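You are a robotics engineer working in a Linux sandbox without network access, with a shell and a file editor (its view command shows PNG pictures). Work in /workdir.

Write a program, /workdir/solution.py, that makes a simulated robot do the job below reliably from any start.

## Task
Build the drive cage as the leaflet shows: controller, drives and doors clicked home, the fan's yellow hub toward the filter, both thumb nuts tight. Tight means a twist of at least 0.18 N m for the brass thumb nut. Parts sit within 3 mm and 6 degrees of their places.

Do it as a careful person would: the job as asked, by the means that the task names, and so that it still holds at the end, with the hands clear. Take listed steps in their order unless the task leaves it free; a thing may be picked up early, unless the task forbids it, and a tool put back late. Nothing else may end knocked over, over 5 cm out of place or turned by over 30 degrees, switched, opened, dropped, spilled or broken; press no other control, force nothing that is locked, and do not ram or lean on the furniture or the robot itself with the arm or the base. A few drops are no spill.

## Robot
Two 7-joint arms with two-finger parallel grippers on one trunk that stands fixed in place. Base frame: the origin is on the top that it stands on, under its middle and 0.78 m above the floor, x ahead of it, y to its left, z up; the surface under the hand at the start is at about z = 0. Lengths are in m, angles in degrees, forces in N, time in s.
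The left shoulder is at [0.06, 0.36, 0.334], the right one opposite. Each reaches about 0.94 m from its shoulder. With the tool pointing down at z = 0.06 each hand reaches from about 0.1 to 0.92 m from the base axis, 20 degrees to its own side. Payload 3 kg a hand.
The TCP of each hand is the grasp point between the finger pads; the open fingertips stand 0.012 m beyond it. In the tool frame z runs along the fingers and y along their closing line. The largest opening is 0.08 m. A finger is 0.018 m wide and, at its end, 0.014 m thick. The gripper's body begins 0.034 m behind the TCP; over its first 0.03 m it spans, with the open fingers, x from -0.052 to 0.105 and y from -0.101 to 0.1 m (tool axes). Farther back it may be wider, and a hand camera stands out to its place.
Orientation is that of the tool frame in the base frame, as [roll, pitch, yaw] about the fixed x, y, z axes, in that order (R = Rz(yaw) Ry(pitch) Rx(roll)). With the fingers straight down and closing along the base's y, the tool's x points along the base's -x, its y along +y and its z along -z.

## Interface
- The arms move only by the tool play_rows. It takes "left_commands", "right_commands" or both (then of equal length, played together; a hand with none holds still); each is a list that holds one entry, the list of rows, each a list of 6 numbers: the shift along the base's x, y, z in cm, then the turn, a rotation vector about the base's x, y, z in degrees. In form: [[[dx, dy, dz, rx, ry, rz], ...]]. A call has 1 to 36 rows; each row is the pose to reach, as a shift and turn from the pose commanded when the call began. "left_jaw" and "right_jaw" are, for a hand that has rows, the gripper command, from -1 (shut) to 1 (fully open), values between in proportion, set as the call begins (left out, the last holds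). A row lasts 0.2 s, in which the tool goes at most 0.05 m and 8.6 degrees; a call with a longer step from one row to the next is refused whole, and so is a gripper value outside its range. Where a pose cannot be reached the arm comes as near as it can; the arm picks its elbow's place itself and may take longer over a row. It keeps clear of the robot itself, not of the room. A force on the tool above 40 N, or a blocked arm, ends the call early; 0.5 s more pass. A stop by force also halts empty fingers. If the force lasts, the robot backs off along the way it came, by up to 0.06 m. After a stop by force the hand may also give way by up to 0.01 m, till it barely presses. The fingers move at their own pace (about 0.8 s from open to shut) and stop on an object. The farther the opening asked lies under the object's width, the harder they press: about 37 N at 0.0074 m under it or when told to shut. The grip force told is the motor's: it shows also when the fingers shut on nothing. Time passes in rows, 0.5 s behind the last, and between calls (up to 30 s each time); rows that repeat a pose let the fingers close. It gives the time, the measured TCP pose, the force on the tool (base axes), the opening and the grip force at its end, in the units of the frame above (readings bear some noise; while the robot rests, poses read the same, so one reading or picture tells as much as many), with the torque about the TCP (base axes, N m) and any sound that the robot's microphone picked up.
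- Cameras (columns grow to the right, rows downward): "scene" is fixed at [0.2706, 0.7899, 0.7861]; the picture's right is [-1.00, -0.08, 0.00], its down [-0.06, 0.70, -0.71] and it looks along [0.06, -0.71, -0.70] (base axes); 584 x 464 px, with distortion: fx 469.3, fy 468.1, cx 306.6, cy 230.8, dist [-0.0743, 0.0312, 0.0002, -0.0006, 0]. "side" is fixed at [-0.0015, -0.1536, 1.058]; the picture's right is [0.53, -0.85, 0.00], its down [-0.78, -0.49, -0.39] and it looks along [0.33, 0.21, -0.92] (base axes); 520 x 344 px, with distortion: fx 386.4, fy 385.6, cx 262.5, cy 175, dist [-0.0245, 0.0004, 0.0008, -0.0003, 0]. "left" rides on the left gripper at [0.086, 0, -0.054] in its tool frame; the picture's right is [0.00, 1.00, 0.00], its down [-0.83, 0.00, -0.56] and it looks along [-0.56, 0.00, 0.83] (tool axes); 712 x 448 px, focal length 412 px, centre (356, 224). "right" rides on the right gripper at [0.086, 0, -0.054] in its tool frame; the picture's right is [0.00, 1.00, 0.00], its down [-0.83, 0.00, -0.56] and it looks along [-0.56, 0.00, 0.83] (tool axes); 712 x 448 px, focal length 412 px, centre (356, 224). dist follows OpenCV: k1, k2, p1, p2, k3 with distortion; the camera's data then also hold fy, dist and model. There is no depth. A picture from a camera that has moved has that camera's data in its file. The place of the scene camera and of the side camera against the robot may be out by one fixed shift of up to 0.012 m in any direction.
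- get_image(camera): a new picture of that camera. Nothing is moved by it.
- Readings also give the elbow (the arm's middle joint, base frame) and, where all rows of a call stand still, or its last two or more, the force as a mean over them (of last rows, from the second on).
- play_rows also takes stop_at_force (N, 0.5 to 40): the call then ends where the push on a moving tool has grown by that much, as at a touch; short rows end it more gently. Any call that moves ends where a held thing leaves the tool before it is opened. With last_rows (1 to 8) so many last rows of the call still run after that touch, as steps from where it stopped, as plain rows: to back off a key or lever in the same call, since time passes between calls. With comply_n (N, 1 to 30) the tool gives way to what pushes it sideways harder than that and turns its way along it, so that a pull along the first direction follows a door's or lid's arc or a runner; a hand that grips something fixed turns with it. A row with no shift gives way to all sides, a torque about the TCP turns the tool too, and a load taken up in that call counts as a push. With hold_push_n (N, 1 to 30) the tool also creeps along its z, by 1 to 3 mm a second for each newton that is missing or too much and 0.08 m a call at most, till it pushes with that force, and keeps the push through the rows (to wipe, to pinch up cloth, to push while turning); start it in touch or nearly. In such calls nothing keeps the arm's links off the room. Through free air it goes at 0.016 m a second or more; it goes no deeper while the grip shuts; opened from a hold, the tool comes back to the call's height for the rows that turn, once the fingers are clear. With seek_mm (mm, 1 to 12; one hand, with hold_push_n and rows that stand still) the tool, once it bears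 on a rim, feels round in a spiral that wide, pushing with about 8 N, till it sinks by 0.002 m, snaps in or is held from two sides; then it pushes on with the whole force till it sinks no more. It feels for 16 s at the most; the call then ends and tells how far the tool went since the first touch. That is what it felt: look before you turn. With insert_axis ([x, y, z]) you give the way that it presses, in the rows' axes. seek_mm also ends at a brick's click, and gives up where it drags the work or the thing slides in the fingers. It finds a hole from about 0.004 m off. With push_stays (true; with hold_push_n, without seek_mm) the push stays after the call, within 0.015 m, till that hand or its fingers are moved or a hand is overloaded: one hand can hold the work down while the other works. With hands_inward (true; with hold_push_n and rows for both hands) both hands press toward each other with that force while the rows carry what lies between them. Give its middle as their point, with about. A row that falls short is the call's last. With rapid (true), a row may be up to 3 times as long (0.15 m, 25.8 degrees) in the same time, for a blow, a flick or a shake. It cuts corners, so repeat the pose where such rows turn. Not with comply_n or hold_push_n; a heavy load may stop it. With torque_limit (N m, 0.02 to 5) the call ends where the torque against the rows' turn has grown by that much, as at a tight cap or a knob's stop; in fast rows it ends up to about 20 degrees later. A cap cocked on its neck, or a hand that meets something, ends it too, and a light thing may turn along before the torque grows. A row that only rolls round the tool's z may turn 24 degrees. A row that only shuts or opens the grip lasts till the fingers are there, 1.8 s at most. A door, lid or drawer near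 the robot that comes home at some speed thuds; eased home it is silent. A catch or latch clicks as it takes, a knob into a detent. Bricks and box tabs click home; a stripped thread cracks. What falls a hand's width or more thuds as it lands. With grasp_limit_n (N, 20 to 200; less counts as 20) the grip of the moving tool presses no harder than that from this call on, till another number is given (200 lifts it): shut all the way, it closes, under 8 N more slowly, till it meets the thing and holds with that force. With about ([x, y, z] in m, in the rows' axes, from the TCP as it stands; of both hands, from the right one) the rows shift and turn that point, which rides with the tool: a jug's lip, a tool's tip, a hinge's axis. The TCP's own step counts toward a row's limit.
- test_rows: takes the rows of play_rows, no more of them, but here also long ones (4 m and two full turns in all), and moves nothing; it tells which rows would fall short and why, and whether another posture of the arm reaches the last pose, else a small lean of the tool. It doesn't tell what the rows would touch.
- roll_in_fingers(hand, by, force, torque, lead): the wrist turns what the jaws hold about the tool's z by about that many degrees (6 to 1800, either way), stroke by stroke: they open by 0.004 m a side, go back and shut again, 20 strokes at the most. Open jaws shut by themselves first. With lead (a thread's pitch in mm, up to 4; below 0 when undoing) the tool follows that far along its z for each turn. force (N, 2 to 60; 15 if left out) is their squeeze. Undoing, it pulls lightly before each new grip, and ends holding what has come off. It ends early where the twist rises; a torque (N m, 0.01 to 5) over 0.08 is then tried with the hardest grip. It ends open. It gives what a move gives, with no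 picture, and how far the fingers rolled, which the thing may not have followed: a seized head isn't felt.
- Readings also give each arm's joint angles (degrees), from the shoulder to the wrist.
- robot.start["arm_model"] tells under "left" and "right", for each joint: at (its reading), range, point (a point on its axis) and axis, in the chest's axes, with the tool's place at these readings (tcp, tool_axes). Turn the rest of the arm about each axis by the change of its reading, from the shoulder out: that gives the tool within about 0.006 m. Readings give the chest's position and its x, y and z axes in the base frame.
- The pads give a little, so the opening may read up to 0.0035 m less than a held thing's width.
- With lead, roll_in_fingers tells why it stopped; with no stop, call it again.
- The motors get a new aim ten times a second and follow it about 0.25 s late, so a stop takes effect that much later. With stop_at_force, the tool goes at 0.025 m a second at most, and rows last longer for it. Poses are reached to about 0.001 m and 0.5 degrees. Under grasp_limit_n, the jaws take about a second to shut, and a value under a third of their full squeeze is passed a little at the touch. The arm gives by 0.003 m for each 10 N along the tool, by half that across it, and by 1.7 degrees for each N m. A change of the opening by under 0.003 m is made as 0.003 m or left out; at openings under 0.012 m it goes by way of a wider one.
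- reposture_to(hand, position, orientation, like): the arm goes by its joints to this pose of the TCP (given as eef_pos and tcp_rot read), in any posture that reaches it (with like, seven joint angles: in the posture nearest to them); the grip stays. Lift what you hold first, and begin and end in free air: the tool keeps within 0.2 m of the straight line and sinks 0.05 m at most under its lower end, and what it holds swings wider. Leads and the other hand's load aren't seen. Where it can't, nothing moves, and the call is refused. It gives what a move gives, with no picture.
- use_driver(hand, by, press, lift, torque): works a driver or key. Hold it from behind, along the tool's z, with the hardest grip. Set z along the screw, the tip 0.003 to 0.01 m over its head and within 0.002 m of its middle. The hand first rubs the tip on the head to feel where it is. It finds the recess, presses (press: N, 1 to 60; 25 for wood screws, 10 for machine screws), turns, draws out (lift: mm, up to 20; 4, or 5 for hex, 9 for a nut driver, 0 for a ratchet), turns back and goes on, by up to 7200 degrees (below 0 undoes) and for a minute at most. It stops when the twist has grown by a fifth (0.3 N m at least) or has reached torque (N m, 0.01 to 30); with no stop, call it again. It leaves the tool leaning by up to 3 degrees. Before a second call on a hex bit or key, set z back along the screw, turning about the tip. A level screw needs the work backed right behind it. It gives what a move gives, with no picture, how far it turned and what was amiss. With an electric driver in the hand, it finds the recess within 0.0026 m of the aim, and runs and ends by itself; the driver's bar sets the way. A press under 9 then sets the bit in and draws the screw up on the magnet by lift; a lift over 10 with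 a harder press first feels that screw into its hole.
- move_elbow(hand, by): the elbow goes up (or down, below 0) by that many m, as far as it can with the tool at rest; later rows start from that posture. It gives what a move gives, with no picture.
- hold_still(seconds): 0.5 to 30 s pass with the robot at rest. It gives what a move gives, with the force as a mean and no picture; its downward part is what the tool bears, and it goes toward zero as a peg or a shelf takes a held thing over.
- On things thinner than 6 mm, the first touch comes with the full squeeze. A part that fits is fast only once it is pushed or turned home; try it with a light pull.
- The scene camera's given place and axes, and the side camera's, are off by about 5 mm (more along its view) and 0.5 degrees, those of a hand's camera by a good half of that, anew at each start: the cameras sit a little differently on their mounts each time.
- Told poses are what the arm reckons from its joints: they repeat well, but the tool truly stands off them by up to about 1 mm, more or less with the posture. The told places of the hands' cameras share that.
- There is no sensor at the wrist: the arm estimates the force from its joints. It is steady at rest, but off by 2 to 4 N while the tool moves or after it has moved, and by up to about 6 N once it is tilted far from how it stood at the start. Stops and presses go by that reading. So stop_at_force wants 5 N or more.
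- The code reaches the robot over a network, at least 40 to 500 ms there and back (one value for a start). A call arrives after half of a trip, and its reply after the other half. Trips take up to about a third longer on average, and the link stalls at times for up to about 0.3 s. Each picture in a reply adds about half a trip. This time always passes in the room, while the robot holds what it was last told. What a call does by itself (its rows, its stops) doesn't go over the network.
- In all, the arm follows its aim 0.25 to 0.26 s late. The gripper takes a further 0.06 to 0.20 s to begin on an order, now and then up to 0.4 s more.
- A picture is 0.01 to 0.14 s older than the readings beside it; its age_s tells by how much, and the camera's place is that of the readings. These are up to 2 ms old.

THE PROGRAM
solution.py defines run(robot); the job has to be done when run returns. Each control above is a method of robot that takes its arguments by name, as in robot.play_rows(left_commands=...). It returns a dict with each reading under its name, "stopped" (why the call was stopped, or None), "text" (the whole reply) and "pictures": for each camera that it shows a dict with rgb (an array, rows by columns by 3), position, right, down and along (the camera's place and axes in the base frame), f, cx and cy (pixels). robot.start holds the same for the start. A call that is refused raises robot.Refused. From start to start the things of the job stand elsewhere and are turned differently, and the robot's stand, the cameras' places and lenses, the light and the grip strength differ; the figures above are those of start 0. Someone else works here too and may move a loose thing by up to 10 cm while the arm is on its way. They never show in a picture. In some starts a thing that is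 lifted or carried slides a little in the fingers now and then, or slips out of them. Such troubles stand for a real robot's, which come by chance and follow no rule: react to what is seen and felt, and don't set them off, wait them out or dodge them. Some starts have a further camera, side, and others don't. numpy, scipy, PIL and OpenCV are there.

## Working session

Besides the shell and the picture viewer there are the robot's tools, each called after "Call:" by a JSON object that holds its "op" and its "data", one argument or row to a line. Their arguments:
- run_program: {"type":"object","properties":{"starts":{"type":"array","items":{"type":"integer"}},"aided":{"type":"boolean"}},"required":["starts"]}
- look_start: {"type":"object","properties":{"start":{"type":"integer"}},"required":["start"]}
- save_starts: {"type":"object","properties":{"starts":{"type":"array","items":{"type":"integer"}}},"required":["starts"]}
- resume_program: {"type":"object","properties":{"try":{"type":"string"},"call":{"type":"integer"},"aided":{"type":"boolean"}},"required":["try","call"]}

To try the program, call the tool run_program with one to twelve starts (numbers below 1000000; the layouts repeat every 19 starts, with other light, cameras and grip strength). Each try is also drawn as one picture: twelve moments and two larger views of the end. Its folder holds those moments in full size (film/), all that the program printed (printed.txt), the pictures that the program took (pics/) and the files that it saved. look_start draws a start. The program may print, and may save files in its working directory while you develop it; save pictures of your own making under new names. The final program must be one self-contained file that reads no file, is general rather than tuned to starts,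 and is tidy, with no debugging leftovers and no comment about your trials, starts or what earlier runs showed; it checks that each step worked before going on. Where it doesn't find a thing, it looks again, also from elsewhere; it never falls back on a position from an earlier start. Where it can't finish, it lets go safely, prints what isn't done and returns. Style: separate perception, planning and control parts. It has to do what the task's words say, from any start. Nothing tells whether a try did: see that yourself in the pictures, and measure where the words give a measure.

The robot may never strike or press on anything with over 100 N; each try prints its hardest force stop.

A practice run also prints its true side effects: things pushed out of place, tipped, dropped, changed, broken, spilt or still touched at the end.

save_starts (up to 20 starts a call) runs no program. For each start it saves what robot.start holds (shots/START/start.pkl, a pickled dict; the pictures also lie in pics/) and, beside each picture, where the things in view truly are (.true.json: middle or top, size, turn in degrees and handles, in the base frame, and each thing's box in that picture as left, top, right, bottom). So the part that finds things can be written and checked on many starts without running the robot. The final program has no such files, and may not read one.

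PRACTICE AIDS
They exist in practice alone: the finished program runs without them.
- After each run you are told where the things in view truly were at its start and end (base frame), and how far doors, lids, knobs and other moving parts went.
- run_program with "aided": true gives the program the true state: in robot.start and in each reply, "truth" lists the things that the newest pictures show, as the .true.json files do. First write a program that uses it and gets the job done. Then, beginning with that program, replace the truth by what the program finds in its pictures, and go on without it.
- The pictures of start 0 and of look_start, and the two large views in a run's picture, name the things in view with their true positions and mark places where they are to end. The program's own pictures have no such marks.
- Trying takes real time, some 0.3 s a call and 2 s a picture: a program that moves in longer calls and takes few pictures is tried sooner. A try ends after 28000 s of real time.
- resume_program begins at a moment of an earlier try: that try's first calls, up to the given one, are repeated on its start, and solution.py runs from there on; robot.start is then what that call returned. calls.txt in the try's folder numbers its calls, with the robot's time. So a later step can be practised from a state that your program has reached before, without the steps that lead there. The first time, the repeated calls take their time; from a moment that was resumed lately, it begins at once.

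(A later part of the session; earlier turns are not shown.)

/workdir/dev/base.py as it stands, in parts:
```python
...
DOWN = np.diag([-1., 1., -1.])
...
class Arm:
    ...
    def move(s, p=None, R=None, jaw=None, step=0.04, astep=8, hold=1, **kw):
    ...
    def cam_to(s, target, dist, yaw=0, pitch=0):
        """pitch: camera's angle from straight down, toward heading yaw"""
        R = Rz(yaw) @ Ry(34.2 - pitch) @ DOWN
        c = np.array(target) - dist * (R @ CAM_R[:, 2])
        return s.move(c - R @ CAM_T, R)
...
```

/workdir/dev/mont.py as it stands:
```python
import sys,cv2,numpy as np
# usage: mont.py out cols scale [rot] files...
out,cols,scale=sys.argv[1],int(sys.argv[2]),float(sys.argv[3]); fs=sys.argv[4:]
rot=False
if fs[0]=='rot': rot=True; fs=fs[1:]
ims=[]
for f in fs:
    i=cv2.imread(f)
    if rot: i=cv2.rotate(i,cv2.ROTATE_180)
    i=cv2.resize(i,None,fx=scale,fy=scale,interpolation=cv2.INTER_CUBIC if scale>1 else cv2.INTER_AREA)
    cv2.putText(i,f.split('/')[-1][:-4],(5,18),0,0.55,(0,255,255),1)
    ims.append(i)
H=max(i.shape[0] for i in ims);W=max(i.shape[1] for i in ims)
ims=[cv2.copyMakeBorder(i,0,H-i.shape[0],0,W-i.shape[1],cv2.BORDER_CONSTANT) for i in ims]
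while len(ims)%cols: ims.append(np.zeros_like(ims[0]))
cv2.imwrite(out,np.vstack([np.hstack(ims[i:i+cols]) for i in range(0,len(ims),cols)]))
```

```bash
cd /workdir; cat > dev/tools.py <<'E'
import numpy as np, cv2, pickle, glob, json
from scipy.spatial.transform import Rotation as Rot
CAL=pickle.load(open('/workdir/dev/cal0.pkl','rb'))
def Rz(d): return Rot.from_euler('z', d, degrees=True).as_matrix()
class V:
    def __init__(s,p,h):
        R=np.array([p['right'],p['down'],p['along']],float).T
        U,_,W=np.linalg.svd(R); R=U@W; x=CAL[h]
        s.t=np.array(p['position'],float)+R@x[:3]; s.R=R@Rot.from_rotvec(x[3:6]).as_matrix(); s.f=p['f']; s.rgb=p['rgb']; s.p=p
    def proj(s,X):
        c=(np.asarray(X)-s.t)@s.R
        return c[...,:2]/c[...,2:]*s.f+[355.5,223.5]
    def ray(s,uv):
        d=s.R@np.array([(uv[0]-355.5)/s.f,(uv[1]-223.5)/s.f,1]); return d/np.linalg.norm(d)
def load(f,h):
    if f.endswith('.pkl'): p,rep=pickle.load(open(f,'rb'))
    else:
        p=json.load(open(f[:-4]+'.json')); p['rgb']=cv2.imread(f)[...,::-1].copy(); rep=None
    v=V(p,h); v.rep=rep; return v
def ortho(v,o,a,b,ra,rb,s=8,gain=1.5,grid=5):
    """plane through o spanned by a (right), b (up); ranges in mm; s px per mm"""
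    A,B=np.meshgrid(np.arange(ra[0]*s,ra[1]*s)/s,np.arange(rb[1]*s,rb[0]*s,-1)/s)
    X=np.array(o)+A[...,None]*np.array(a)*1e-3+B[...,None]*np.array(b)*1e-3
    out=[]
    for w in (v if isinstance(v,list) else [v]):
        uv=w.proj(X).astype(np.float32)
        out.append(cv2.remap(w.rgb,uv[...,0],uv[...,1],cv2.INTER_CUBIC).astype(float))
    im=np.mean(out,0)
    im=(255*np.clip(im/255,0,1)**(1/gain)).astype(np.uint8)[...,::-1].copy()
    for t in range(int(np.ceil(ra[0])),int(ra[1])):
        x=int(round((t-ra[0])*s)); cv2.line(im,(x,0),(x,12 if t%5==0 else 5),(0,255,255),1)
        if t%10==0: cv2.putText(im,str(t),(x-10,26),0,0.4,(0,255,255),1)
        if grid and t%grid==0: im[::4,x]=(0,255,255)
    for t in range(int(np.floor(rb[1])),int(rb[0]),-1):
        y=int(round((rb[1]-t)*s)); cv2.line(im,(0,y),(12 if t%5==0 else 5,y),(0,255,255),1)
        if t%10==0: cv2.putText(im,str(t),(14,y+4),0,0.4,(0,255,255),1)
        if grid and t%grid==0: im[y,::4]=(0,255,255)
    return im
E
cat > /tmp/a.py <<'E'
import sys; sys.path.insert(0,'/workdir/dev')
from tools import *
vs=[load(f'runs/004_start0/{h}cage{k}.pkl',h) for h in 'lr' for k in (0,1,3,4,7,8,11)]
def sharp(xs,ys,zs):
    out=[]
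    for z in zs:
        X,Y=np.meshgrid(xs,ys); P=np.stack([0.34+Y*1e-3,0.13-X*1e-3,np.full_like(X,z*1e-3)],-1)
        ims=[]
        for v in vs:
            uv=v.proj(P).astype(np.float32); i=cv2.remap(v.rgb,uv[...,0],uv[...,1],cv2.INTER_LINEAR).astype(float); ims.append(i/i.mean())
        out.append(np.var(ims,0).mean())
    return zs[np.argmin(out)]
zs=np.arange(110,160,0.25)
print('guide tips',sharp(np.arange(-60,30,.3),np.arange(-37,-30,.3),zs),sharp(np.arange(-60,30,.3),np.arange(30,37,.3),zs))
print('rim',sharp(np.arange(-60,30,.3),np.arange(-43,-37,.3),zs),sharp(np.arange(-60,30,.3),np.arange(37,43,.3),zs))
cv2.imwrite('v/a.png',np.vstack([ortho(vs,(0.34,0.13,z),(0,-1,0),(1,0,0),(-115,115),(-45,45),grid=0) for z in (0.124,0.128)]))
E
python3 /tmp/a.py
```

```text
guide tips 159.75 159.75
rim 126.5 142.75
```

View /workdir/v/a.png

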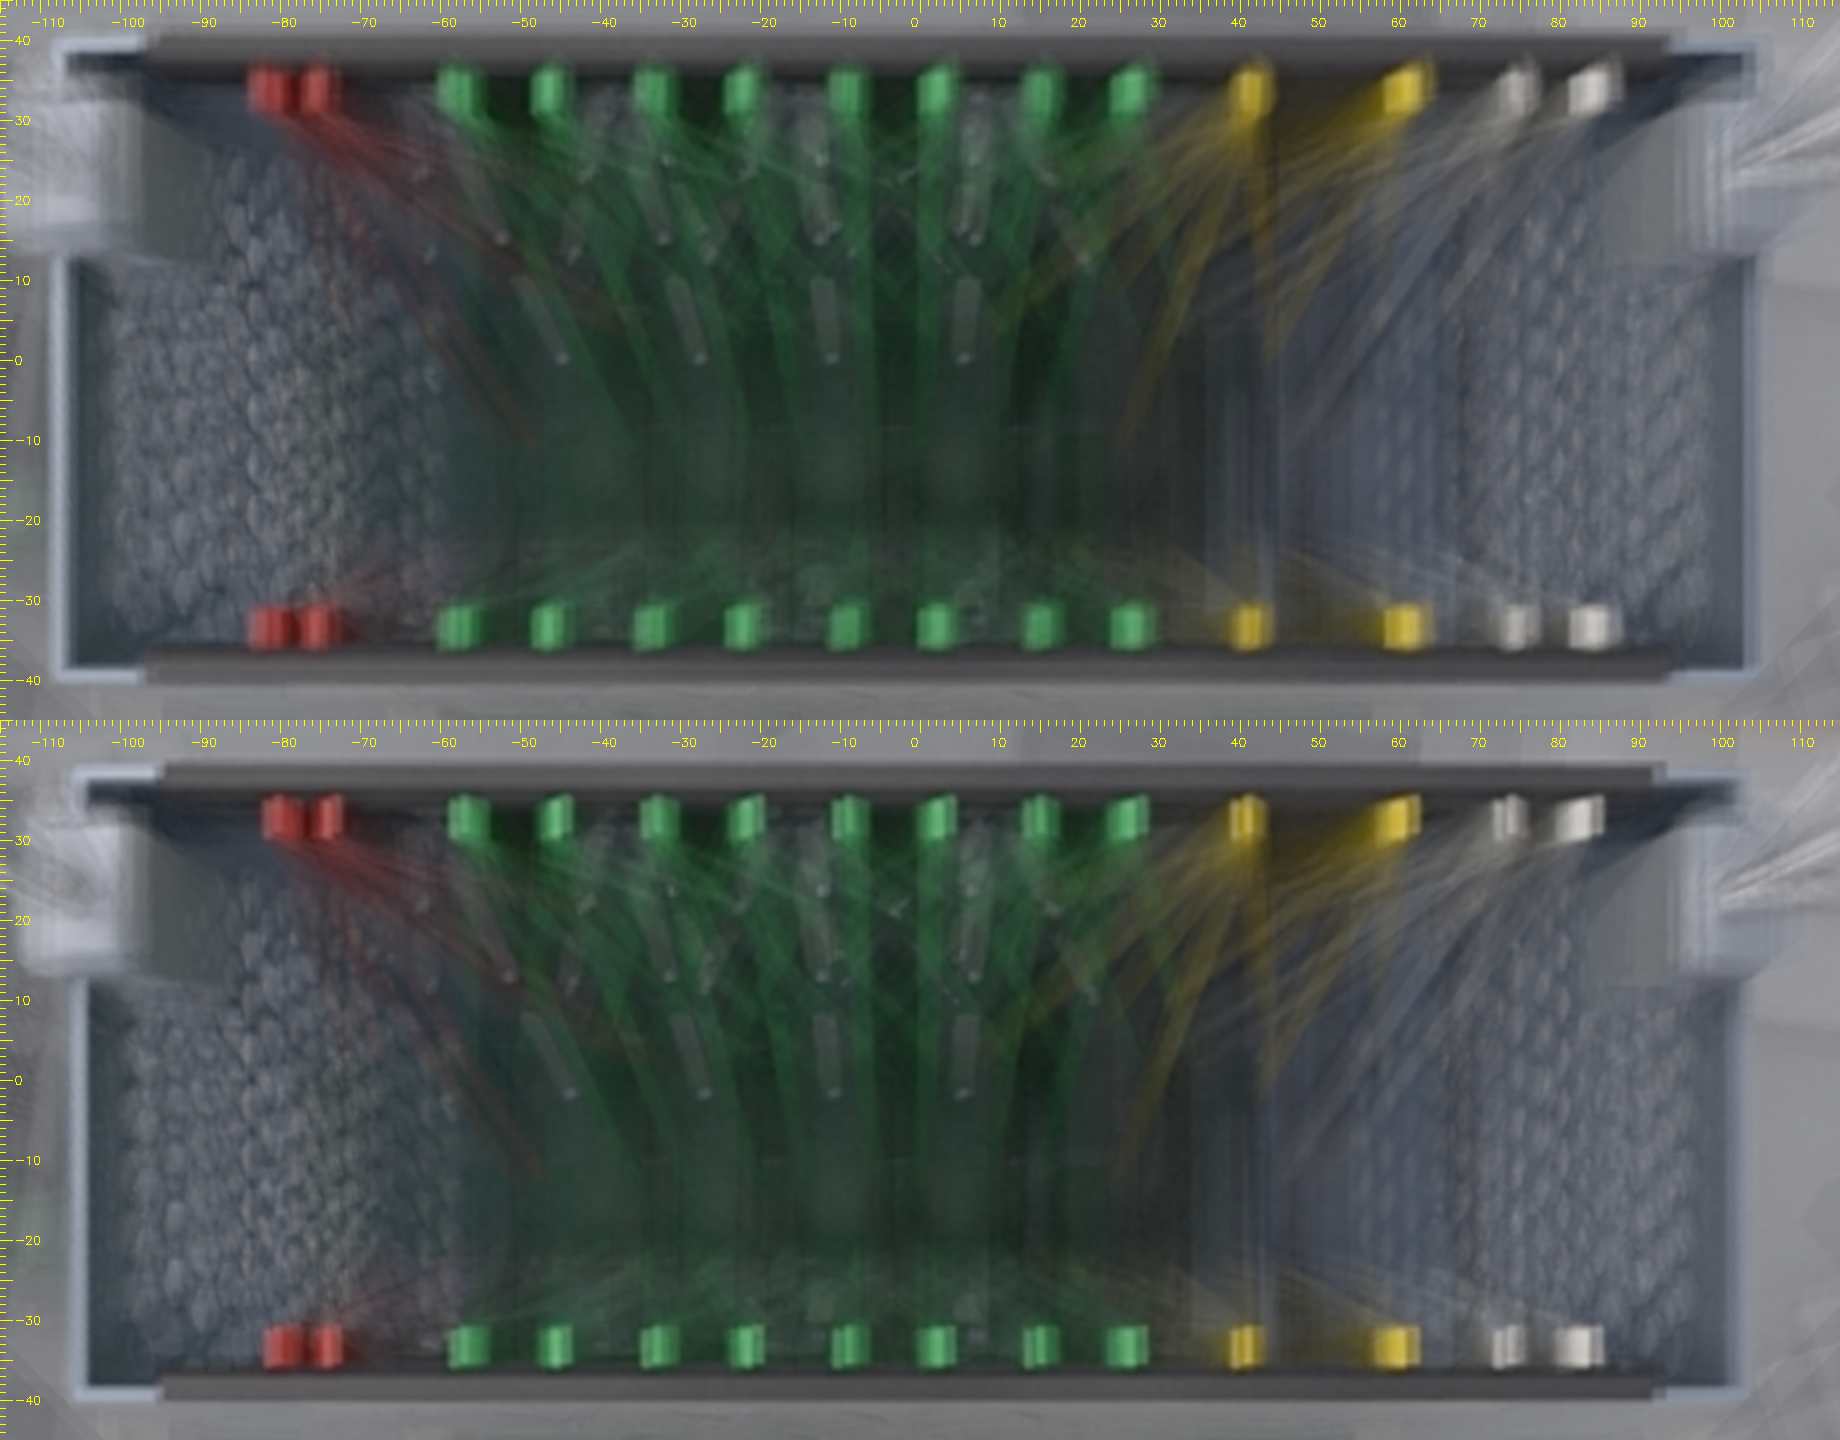

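```bash
cd /workdir; cat > /tmp/a.py <<'E'
import sys; sys.path.insert(0,'/workdir/dev')
from tools import *
v=load('runs/004_start0/rcage2.pkl','r'); v2=load('runs/004_start0/rcage12.pkl','r');v3=load('runs/004_start0/rcage14.pkl','r'); v4=load('runs/004_start0/rcage5.pkl','r'); v5=load('runs/004_start0/rcage9.pkl','r')
a=ortho(v,(0.34+0.031,0.13,0),(0,-1,0),(0,0,1),(-115,115),(95,165),grid=0)
b=np.hstack([ortho(v2,(0.34+0.031,0.13,0),(0,-1,0),(0,0,1),(15,90),(110,140),s=12,grid=0),ortho(v3,(0.34+0.031,0.13,0),(0,-1,0),(0,0,1),(-90,-15),(110,140),s=12,grid=0)])
c=np.hstack([ortho(v4,(0.34,0.13-0.1,0),(-1,0,0),(0,0,1),(-45,45),(100,165),s=10,grid=0),ortho(v5,(0.34,0.13+0.1,0),(1,0,0),(0,0,1),(-45,45),(100,165),s=10,grid=0)])
cv2.imwrite('v/a.png',np.vstack([a[:,:1800],b,c]))
E
python3 /tmp/a.py
```

```text
(no output)
```

View /workdir/v/a.png

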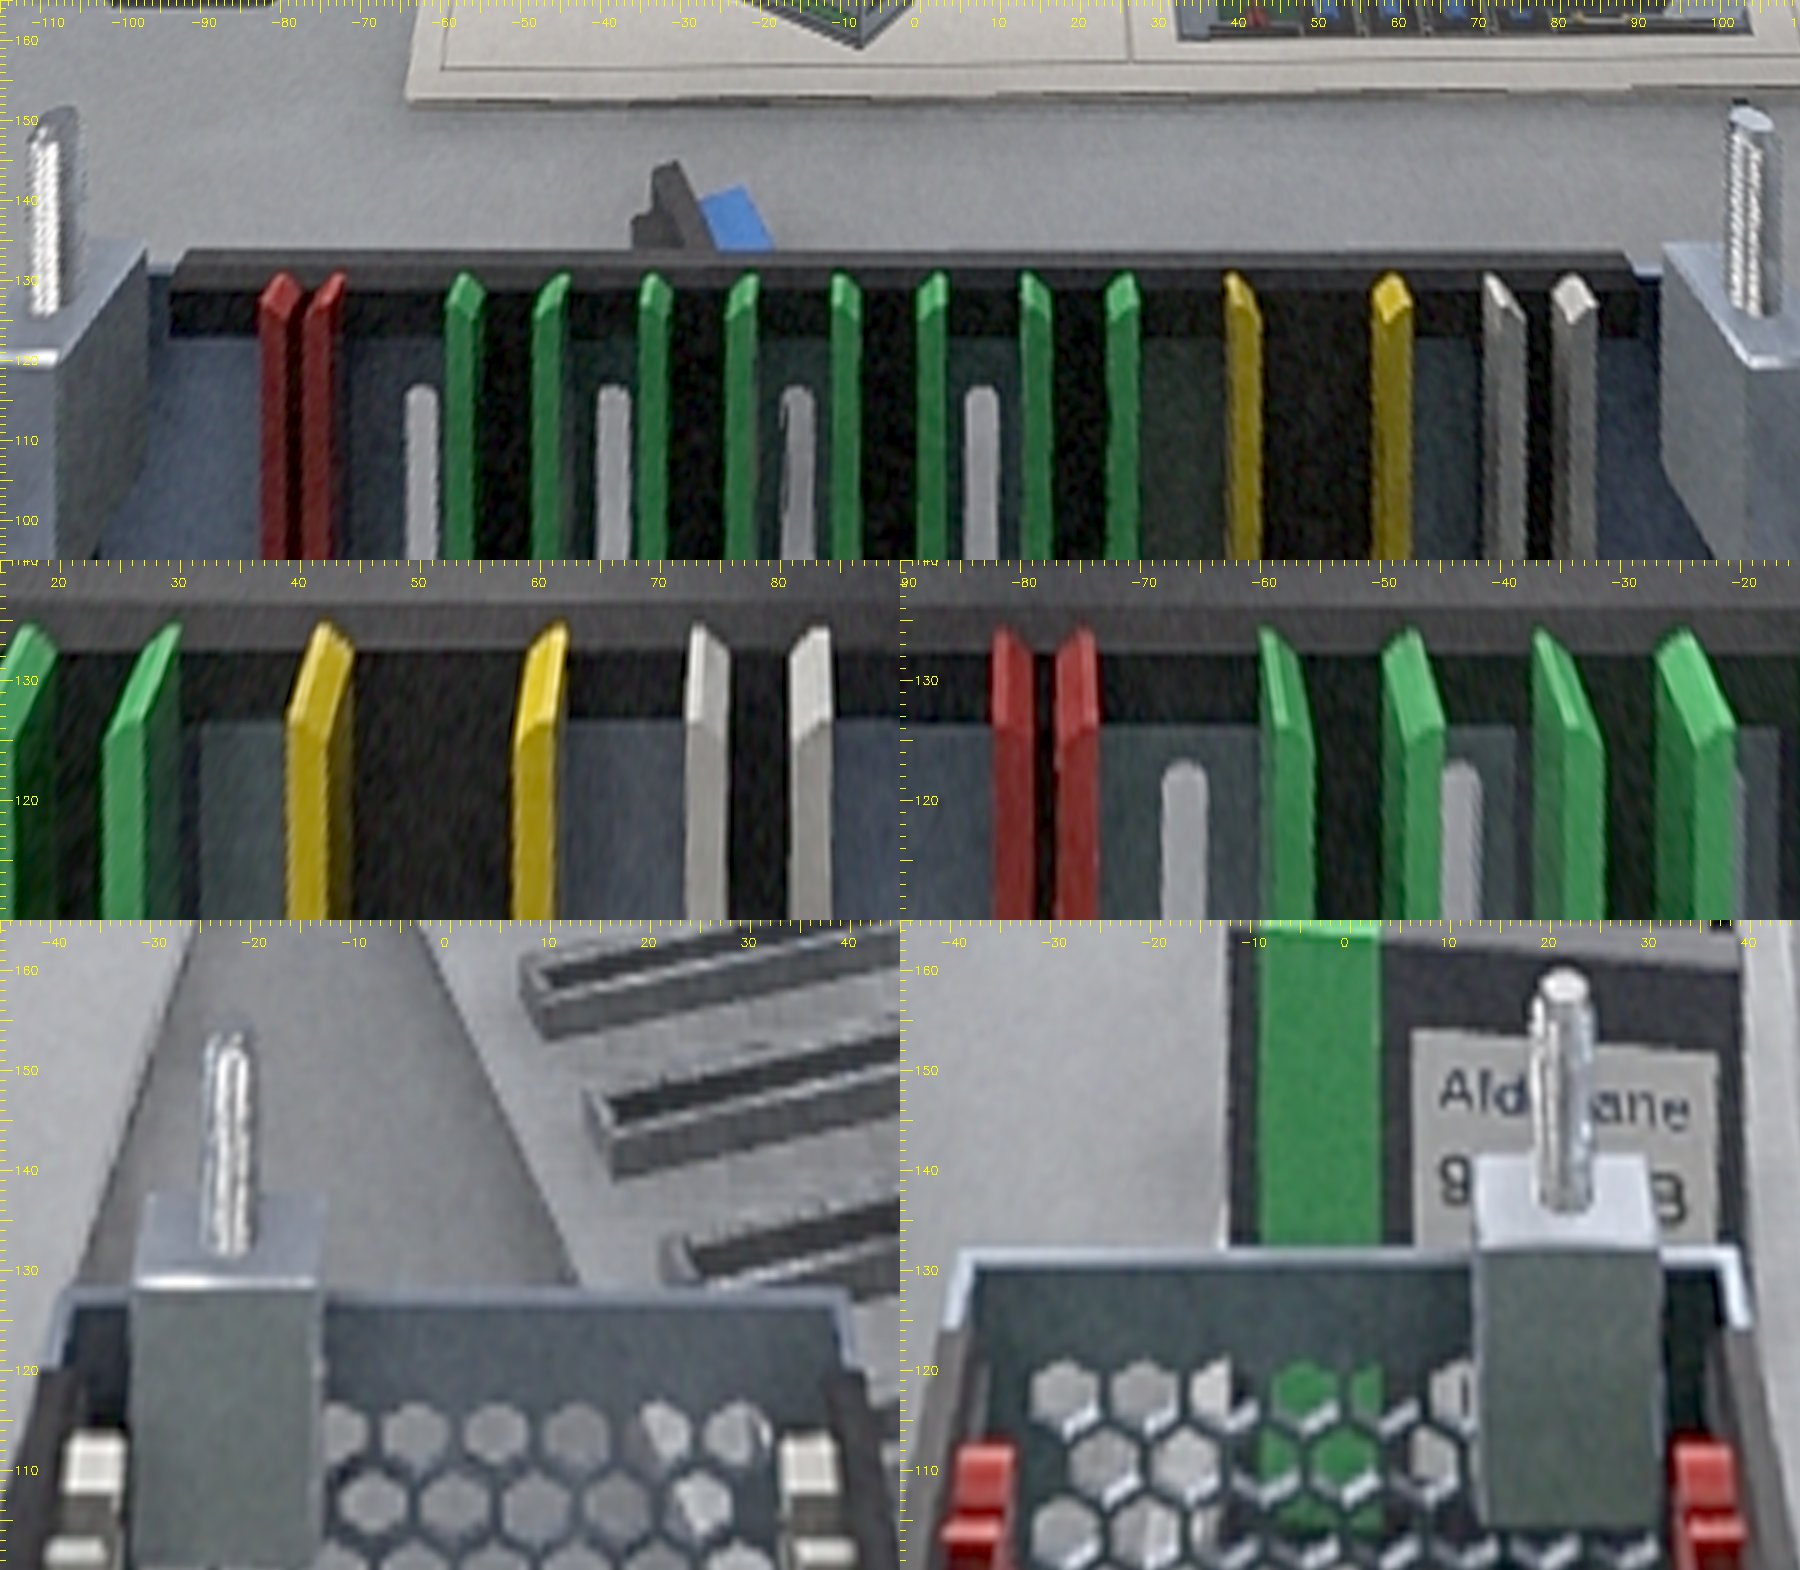

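```bash
cd /workdir; cat dev/base.py > solution.py; cat >> solution.py <<'E'

def run(robot):
    L, R = Arm(robot, 'left'), Arm(robot, 'right')
    R.move([0.35, -0.4, 0.35])
    def pic(A,name):
        p=A.pic(); pickle.dump((p,A.rep),open(name+'.pkl','wb')); cv2.imwrite(name+'.png',p['rgb'][...,::-1])
    def shot(A,name,*a):
        A.cam_to(*a); pic(A,name)
    def say(A,tag):
        r=A.rep; h=A.h
        print(tag,r['t'],r[h+'_eef_pos'],r[h+'_tcp_rot'],'F',r[h+'_force'],'gap',r[h+'_finger_gap'],r[h+'_grasp_force'],[l for l in r['text'].split('\n') if not l.startswith(('left','right','chest','t:'))])
    def truth(name,near):
        r=robot.get_image(camera='scene')
        T=[t for t in r['truth'] if t['name']==name]; t=min(T,key=lambda t:np.linalg.norm(np.array(t['centre'])-near)); print(t['name'],t['centre'],t['yaw'],t['tilt']); return t
    J=lambda w:w/0.04-1
    # drive nearest the cage
    c=np.array([0.358,0.312,0.108]); Rg=Rz(-7)@DOWN
    L.move(c+[0,0,0.06],Rg,jaw=J(0.016)); L.move(c+[0,0,0.02]); pic(L,'d_above')
    L.move(c+[0,0,-0.002],step=0.01); say(L,'at'); L.move(jaw=-1,hold=4); say(L,'grip'); pic(L,'d_grip')
    L.move(c+[0,0,0.04],step=0.01); say(L,'lift'); L.move(c+[0,0,0.15]); 
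    s=np.array([0.34,0.13-0.022,0.128])
    L.move(s+[0,0,0.11],DOWN); pic(L,'d_hover'); truth('slim drive',s+[0,0,.06])
    shot(R,'d_face',s+[0,0,0.04],0.22,90,65)
    R.move([0.35,-0.3,0.3],DOWN)
    L.move(s+[0,0,0.102]); pic(L,'d_mouth')
    for z in (0.094,0.085,0.06,0.03,0.014):
        L.move(s+[0,0,z],step=0.005,stop_at_force=8); say(L,'ins')
    pic(L,'d_in'); truth('slim drive',s)
    L.move(jaw=J(0.016),hold=4); say(L,'open'); truth('slim drive',s); pic(L,'d_rel')
    L.move(s+[0,0,0.04]); L.move(jaw=-1,hold=4); pic(L,'d_rel2')
    for k in range(3):
        L.move(s+[0,0,-0.012],step=0.003,stop_at_force=8+k*6); say(L,'push'); truth('slim drive',s)
    pic(L,'d_home')
    L.move(s+[0,0,0.15]); truth('slim drive',s)
    # look at the controller
    shot(L,'rack7',(0.373,0.43,0.1),0.14,-7,10)
    shot(L,'rack8',(0.373,0.43,0.1),0.14,83,35)
    shot(L,'rack9',(0.373,0.43,0.1),0.14,40,35)
E
```

```text
(no output)
```

Call:
{"op": "run_program", "data": {
  "starts": [0],
  "aided": true
}}

```text
start 0: the program ran to its end; ended at 51 s after 45 calls; force stops 0; side effects: none; picture: runs/005_start0/film.png
truly, at the start (base frame, m): cage fan middle [0.305, -0.248, 0.043], turned -73.0 degrees; dust filter middle [0.377, 0.466, 0.072], turned -97.0 degrees; lock bar middle [0.463, -0.129, 0.019], turned -96.0 degrees; slim drive middle [0.358, 0.312, 0.058], turned -97.0 degrees; slim drive middle [0.362, 0.341, 0.058], turned -97.0 degrees; slim drive middle [0.365, 0.371, 0.058], turned -97.0 degrees; slim drive middle [0.369, 0.401, 0.058], turned -97.0 degrees; bay door middle [0.512, 0.17, 0.011], turned -63.0 degrees; bay door middle [0.229, 0.133, 0.011], turned 138.0 degrees; bay door middle [0.232, -0.307, 0.011], turned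 63.0 degrees; bay door middle [0.466, 0.066, 0.011], turned -8.0 degrees; brass thumb nut middle [0.179, 0.045, 0.007], turned -82.0 degrees; brass thumb nut middle [0.532, -0.161, 0.007], turned -49.0 degrees; controller board middle [0.373, 0.43, 0.063], turned -97.0 degrees; drive cage leaflet middle [0.695, 0.067, 0.133], turned -89.0 degrees; lock bar rest middle [0.443, -0.127, 0.008], turned -96.0 degrees
truly, at the end (base frame, m): cage fan middle [0.305, -0.248, 0.043], turned -73.0 degrees; dust filter middle [0.377, 0.466, 0.072], turned -97.0 degrees; lock bar middle [0.463, -0.129, 0.019], turned -96.0 degrees; slim drive middle [0.347, 0.193, 0.074], turned 28.0 degrees; slim drive middle [0.362, 0.341, 0.058], turned -97.0 degrees; slim drive middle [0.365, 0.371, 0.058], turned -97.0 degrees; slim drive middle [0.369, 0.401, 0.058], turned -97.0 degrees; bay door middle [0.512, 0.17, 0.011], turned -63.0 degrees; bay door middle [0.229, 0.133, 0.011], turned 138.0 degrees; bay door middle [0.232, -0.307, 0.011], turned 63.0 degrees; bay door middle [0.466, 0.066, 0.011], turned -8.0 degrees; brass thumb nut middle [0.179, 0.045, 0.007], turned -82.0 degrees; brass thumb nut middle [0.532, -0.161, 0.007], turned -49.0 degrees; controller board middle [0.373, 0.43, 0.063], turned -97.0 degrees; drive rest middle [0.368, 0.389, 0.014], turned -97.0 degrees; bay door rest middle [0.282, -0.174, 0.01], turned -73.0 degrees
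at 7.0 [0.3598, 0.3096, 0.1164] [-176.2, 1.7, 172.4] F [-2.3, 2.0, 30.1] gap 0.0164 0.0 []
grip 8.7 [0.3599, 0.3098, 0.1166] [-176.3, 1.3, 172.2] F [-2.3, -1.6, 29.3] gap 0.0059 37.0 []
lift 10.6 [0.3578, 0.3123, 0.1482] [-179.9, -0.1, 172.9] F [1.0, -0.8, -0.5] gap 0.0059 37.0 []
STOPPED stopped in row 6 (left hand): the held thing left the tool; the commanded pose is now the measured one
slim drive [0.347, 0.193, 0.074] 28.0 170
ins 22.5 [0.3403, 0.1083, 0.2219] [179.7, 0.1, 178.9] F [1.2, -0.1, -0.3] gap 0.0 27.1 []
ins 23.7 [0.3401, 0.1084, 0.2126] [179.7, 0.1, 178.8] F [0.7, 0.8, -0.6] gap 0.0 27.0 []
ins 25.6 [0.3401, 0.1081, 0.1877] [179.7, 0.1, 178.8] F [-1.3, -0.8, 0.0] gap 0.0 27.0 []
ins 27.6 [0.3403, 0.1085, 0.1578] [179.7, 0.1, 178.8] F [-0.2, 0.3, 0.0] gap 0.0 26.5 []
ins 29.1 [0.3401, 0.108, 0.142] [179.7, 0.1, 178.8] F [1.2, 0.4, 0.4] gap 0.0 27.2 []
slim drive [0.347, 0.193, 0.074] 28.0 170
open 31.1 [0.3401, 0.108, 0.1419] [179.7, 0.1, 178.8] F [1.2, 0.4, 0.3] gap 0.016 0.1 []
slim drive [0.347, 0.193, 0.074] 28.0 170
push 38.5 [0.3403, 0.1082, 0.116] [179.7, 0.1, 178.9] F [0.3, 0.7, 1.3] gap 0.0 28.2 []
slim drive [0.347, 0.193, 0.074] 28.0 170
push 39.6 [0.3403, 0.1082, 0.1161] [179.7, 0.1, 178.9] F [0.3, 0.7, 1.4] gap 0.0 29.4 []
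slim drive [0.347, 0.193, 0.074] 28.0 170
push 40.7 [0.3403, 0.1082, 0.1161] [179.7, 0.1, 178.9] F [0.2, 0.7, 1.4] gap 0.0 28.8 []
slim drive [0.347, 0.193, 0.074] 28.0 170
slim drive [0.347, 0.193, 0.074] 28.0 170
```

```bash
cd /workdir; P=runs/005_start0; python3 dev/mont.py v/a.png 2 1.1 rot $P/{d_above,d_grip,d_hover,rack7,rack8,rack9}.png
```

```text
(no output)
```

View /workdir/v/a.png

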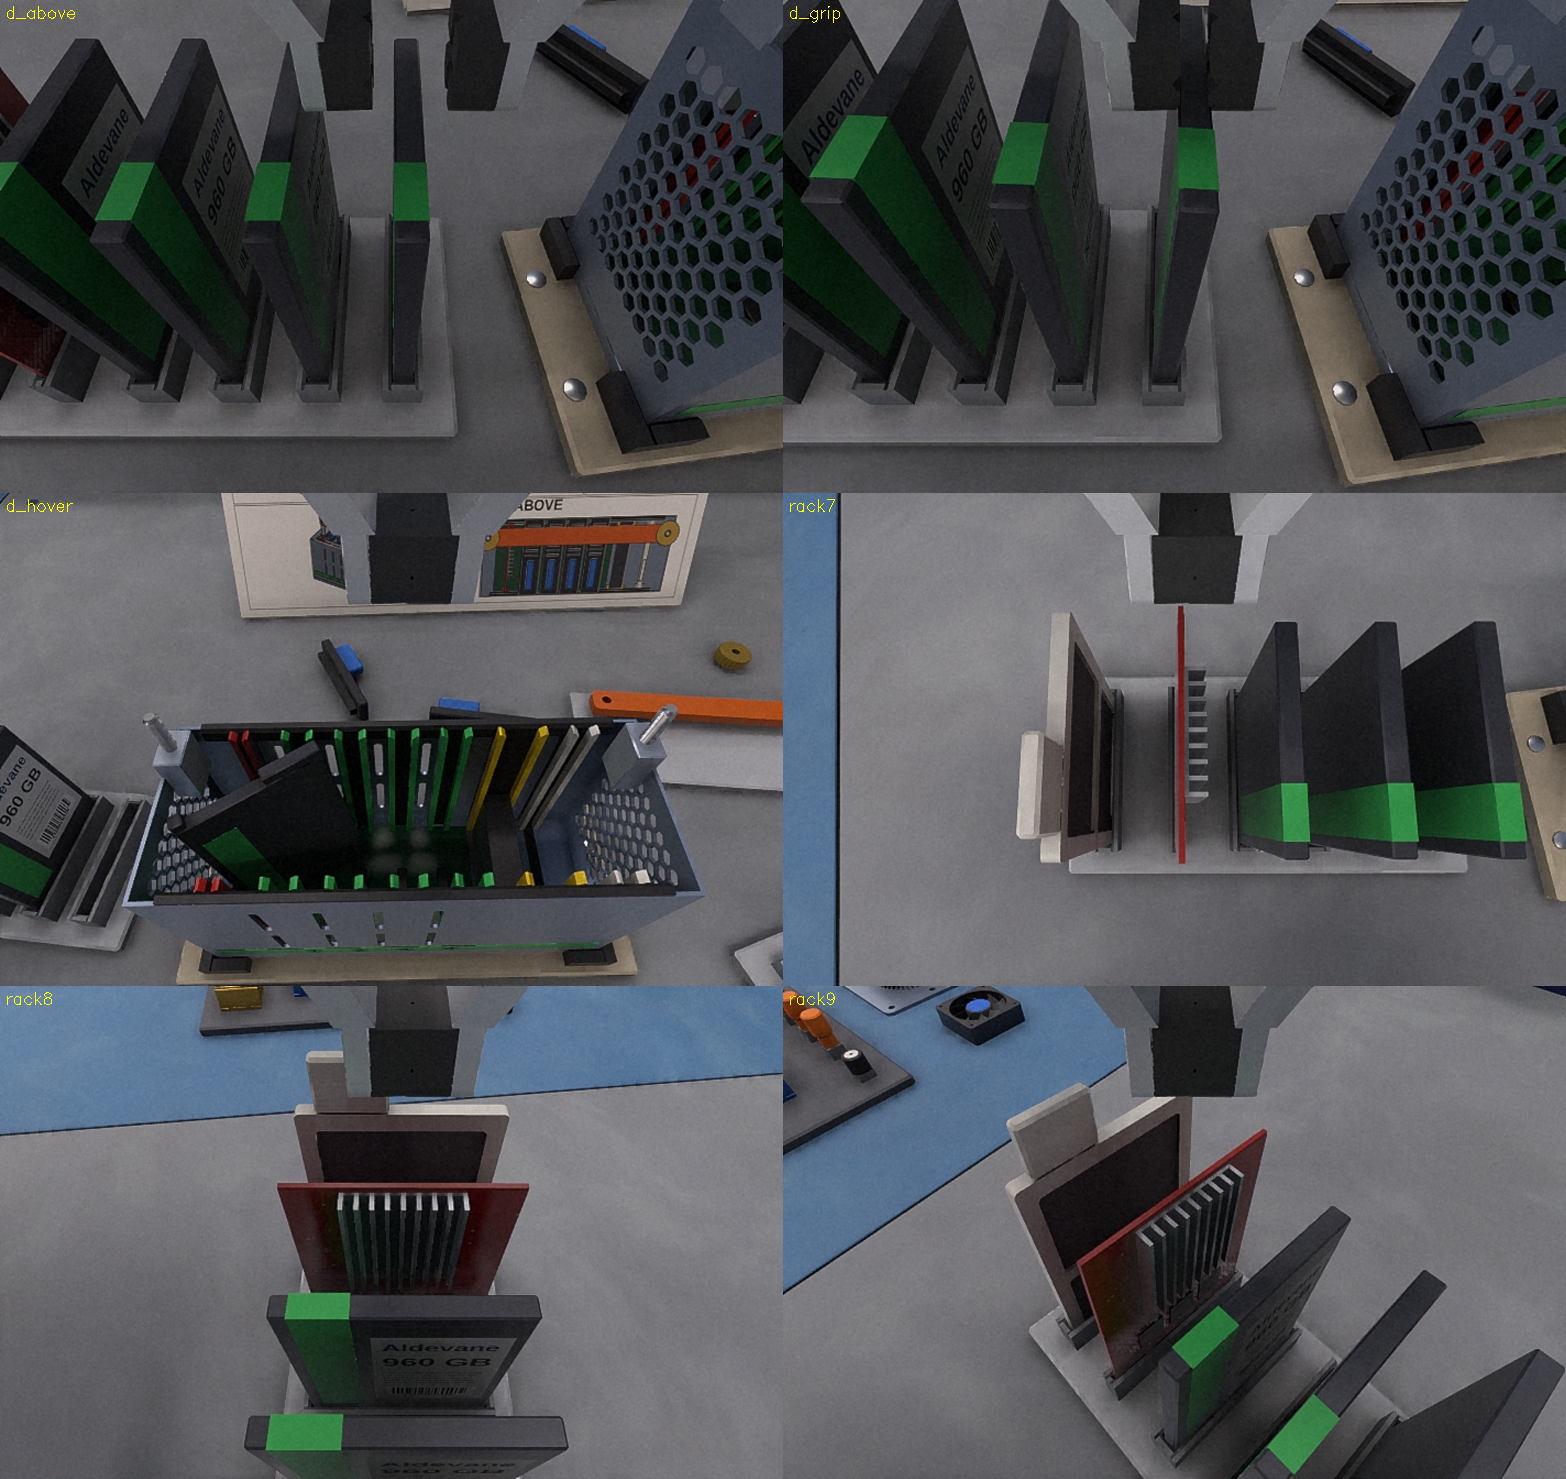

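```bash
cd /workdir
python3 - <<'E'
import sys; sys.path.insert(0,'/workdir/dev')
from tools import *
for k in range(6):
    v=load(f'runs/004_start0/rhand{k}.pkl','r'); print(v.rep['right_elbow'],v.rep['right_joint angles'],v.rep['right_eef_pos'],v.rep['right_tcp_rot'])
a=load('runs/004_start0/rhand4.pkl','r'); b=load('runs/004_start0/rhand2.pkl','r')
A=ortho(a,np.array(a.rep['left_eef_pos'])+[0,-0.0,0],(-1,0,0),(0,0,1),(-70,130),(-20,120),s=4,grid=10)
B=ortho(b,np.array(b.rep['left_eef_pos'])+[0,-0.009,0],(-1,0,0),(0,0,1),(-110,110),(-20,120),s=4,grid=10)
cv2.imwrite('v/a.png',np.hstack([A,B]))
ims=[]
for s in (0,1,3,8,9,14,16,6):
    i=cv2.imread(f'shots/{s}/pics/000_side.png'); cv2.putText(i,str(s),(5,25),0,0.9,(0,255,255),2); ims.append(i)
cv2.imwrite('v/b.png',cv2.resize(np.vstack([np.hstack(ims[:4]),np.hstack(ims[4:])]),None,fx=.9,fy=.9,interpolation=cv2.INTER_AREA))
E
```

```text
[0.1119, -0.5538, 0.5918] [-92.8, 46.3, 131.5, 144.6, -36.0, 69.2, 53.9] [0.3998, -0.1526, 0.3481] [177.5, 3.7, -173.2]
[0.3039, -0.5211, 0.48] [-49.9, 63.3, 93.2, 140.7, -64.7, 15.3, -6.3] [0.4012, 0.0701, 0.3428] [-179.7, 56.3, -89.6]
[0.3029, -0.5211, 0.4811] [-50.0, 63.1, 93.1, 140.8, -64.9, 15.1, -6.1] [0.4012, 0.0697, 0.3427] [-179.7, 56.3, -89.7]
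[0.272, -0.5759, 0.4569] [-61.1, 69.9, 100.6, 146.4, -59.8, 23.6, -12.9] [0.3981, 0.0184, 0.3662] [-179.1, 55.8, -88.6]
[0.272, -0.5759, 0.4569] [-61.1, 69.9, 100.9, 146.6, -59.6, 23.9, -13.1] [0.3957, 0.0185, 0.3662] [-178.8, 55.6, -88.1]
[0.272, -0.5759, 0.4569] [-61.1, 69.9, 100.7, 146.7, -59.7, 24.0, -13.3] [0.3948, 0.0185, 0.3641] [-178.7, 55.4, -87.8]
```

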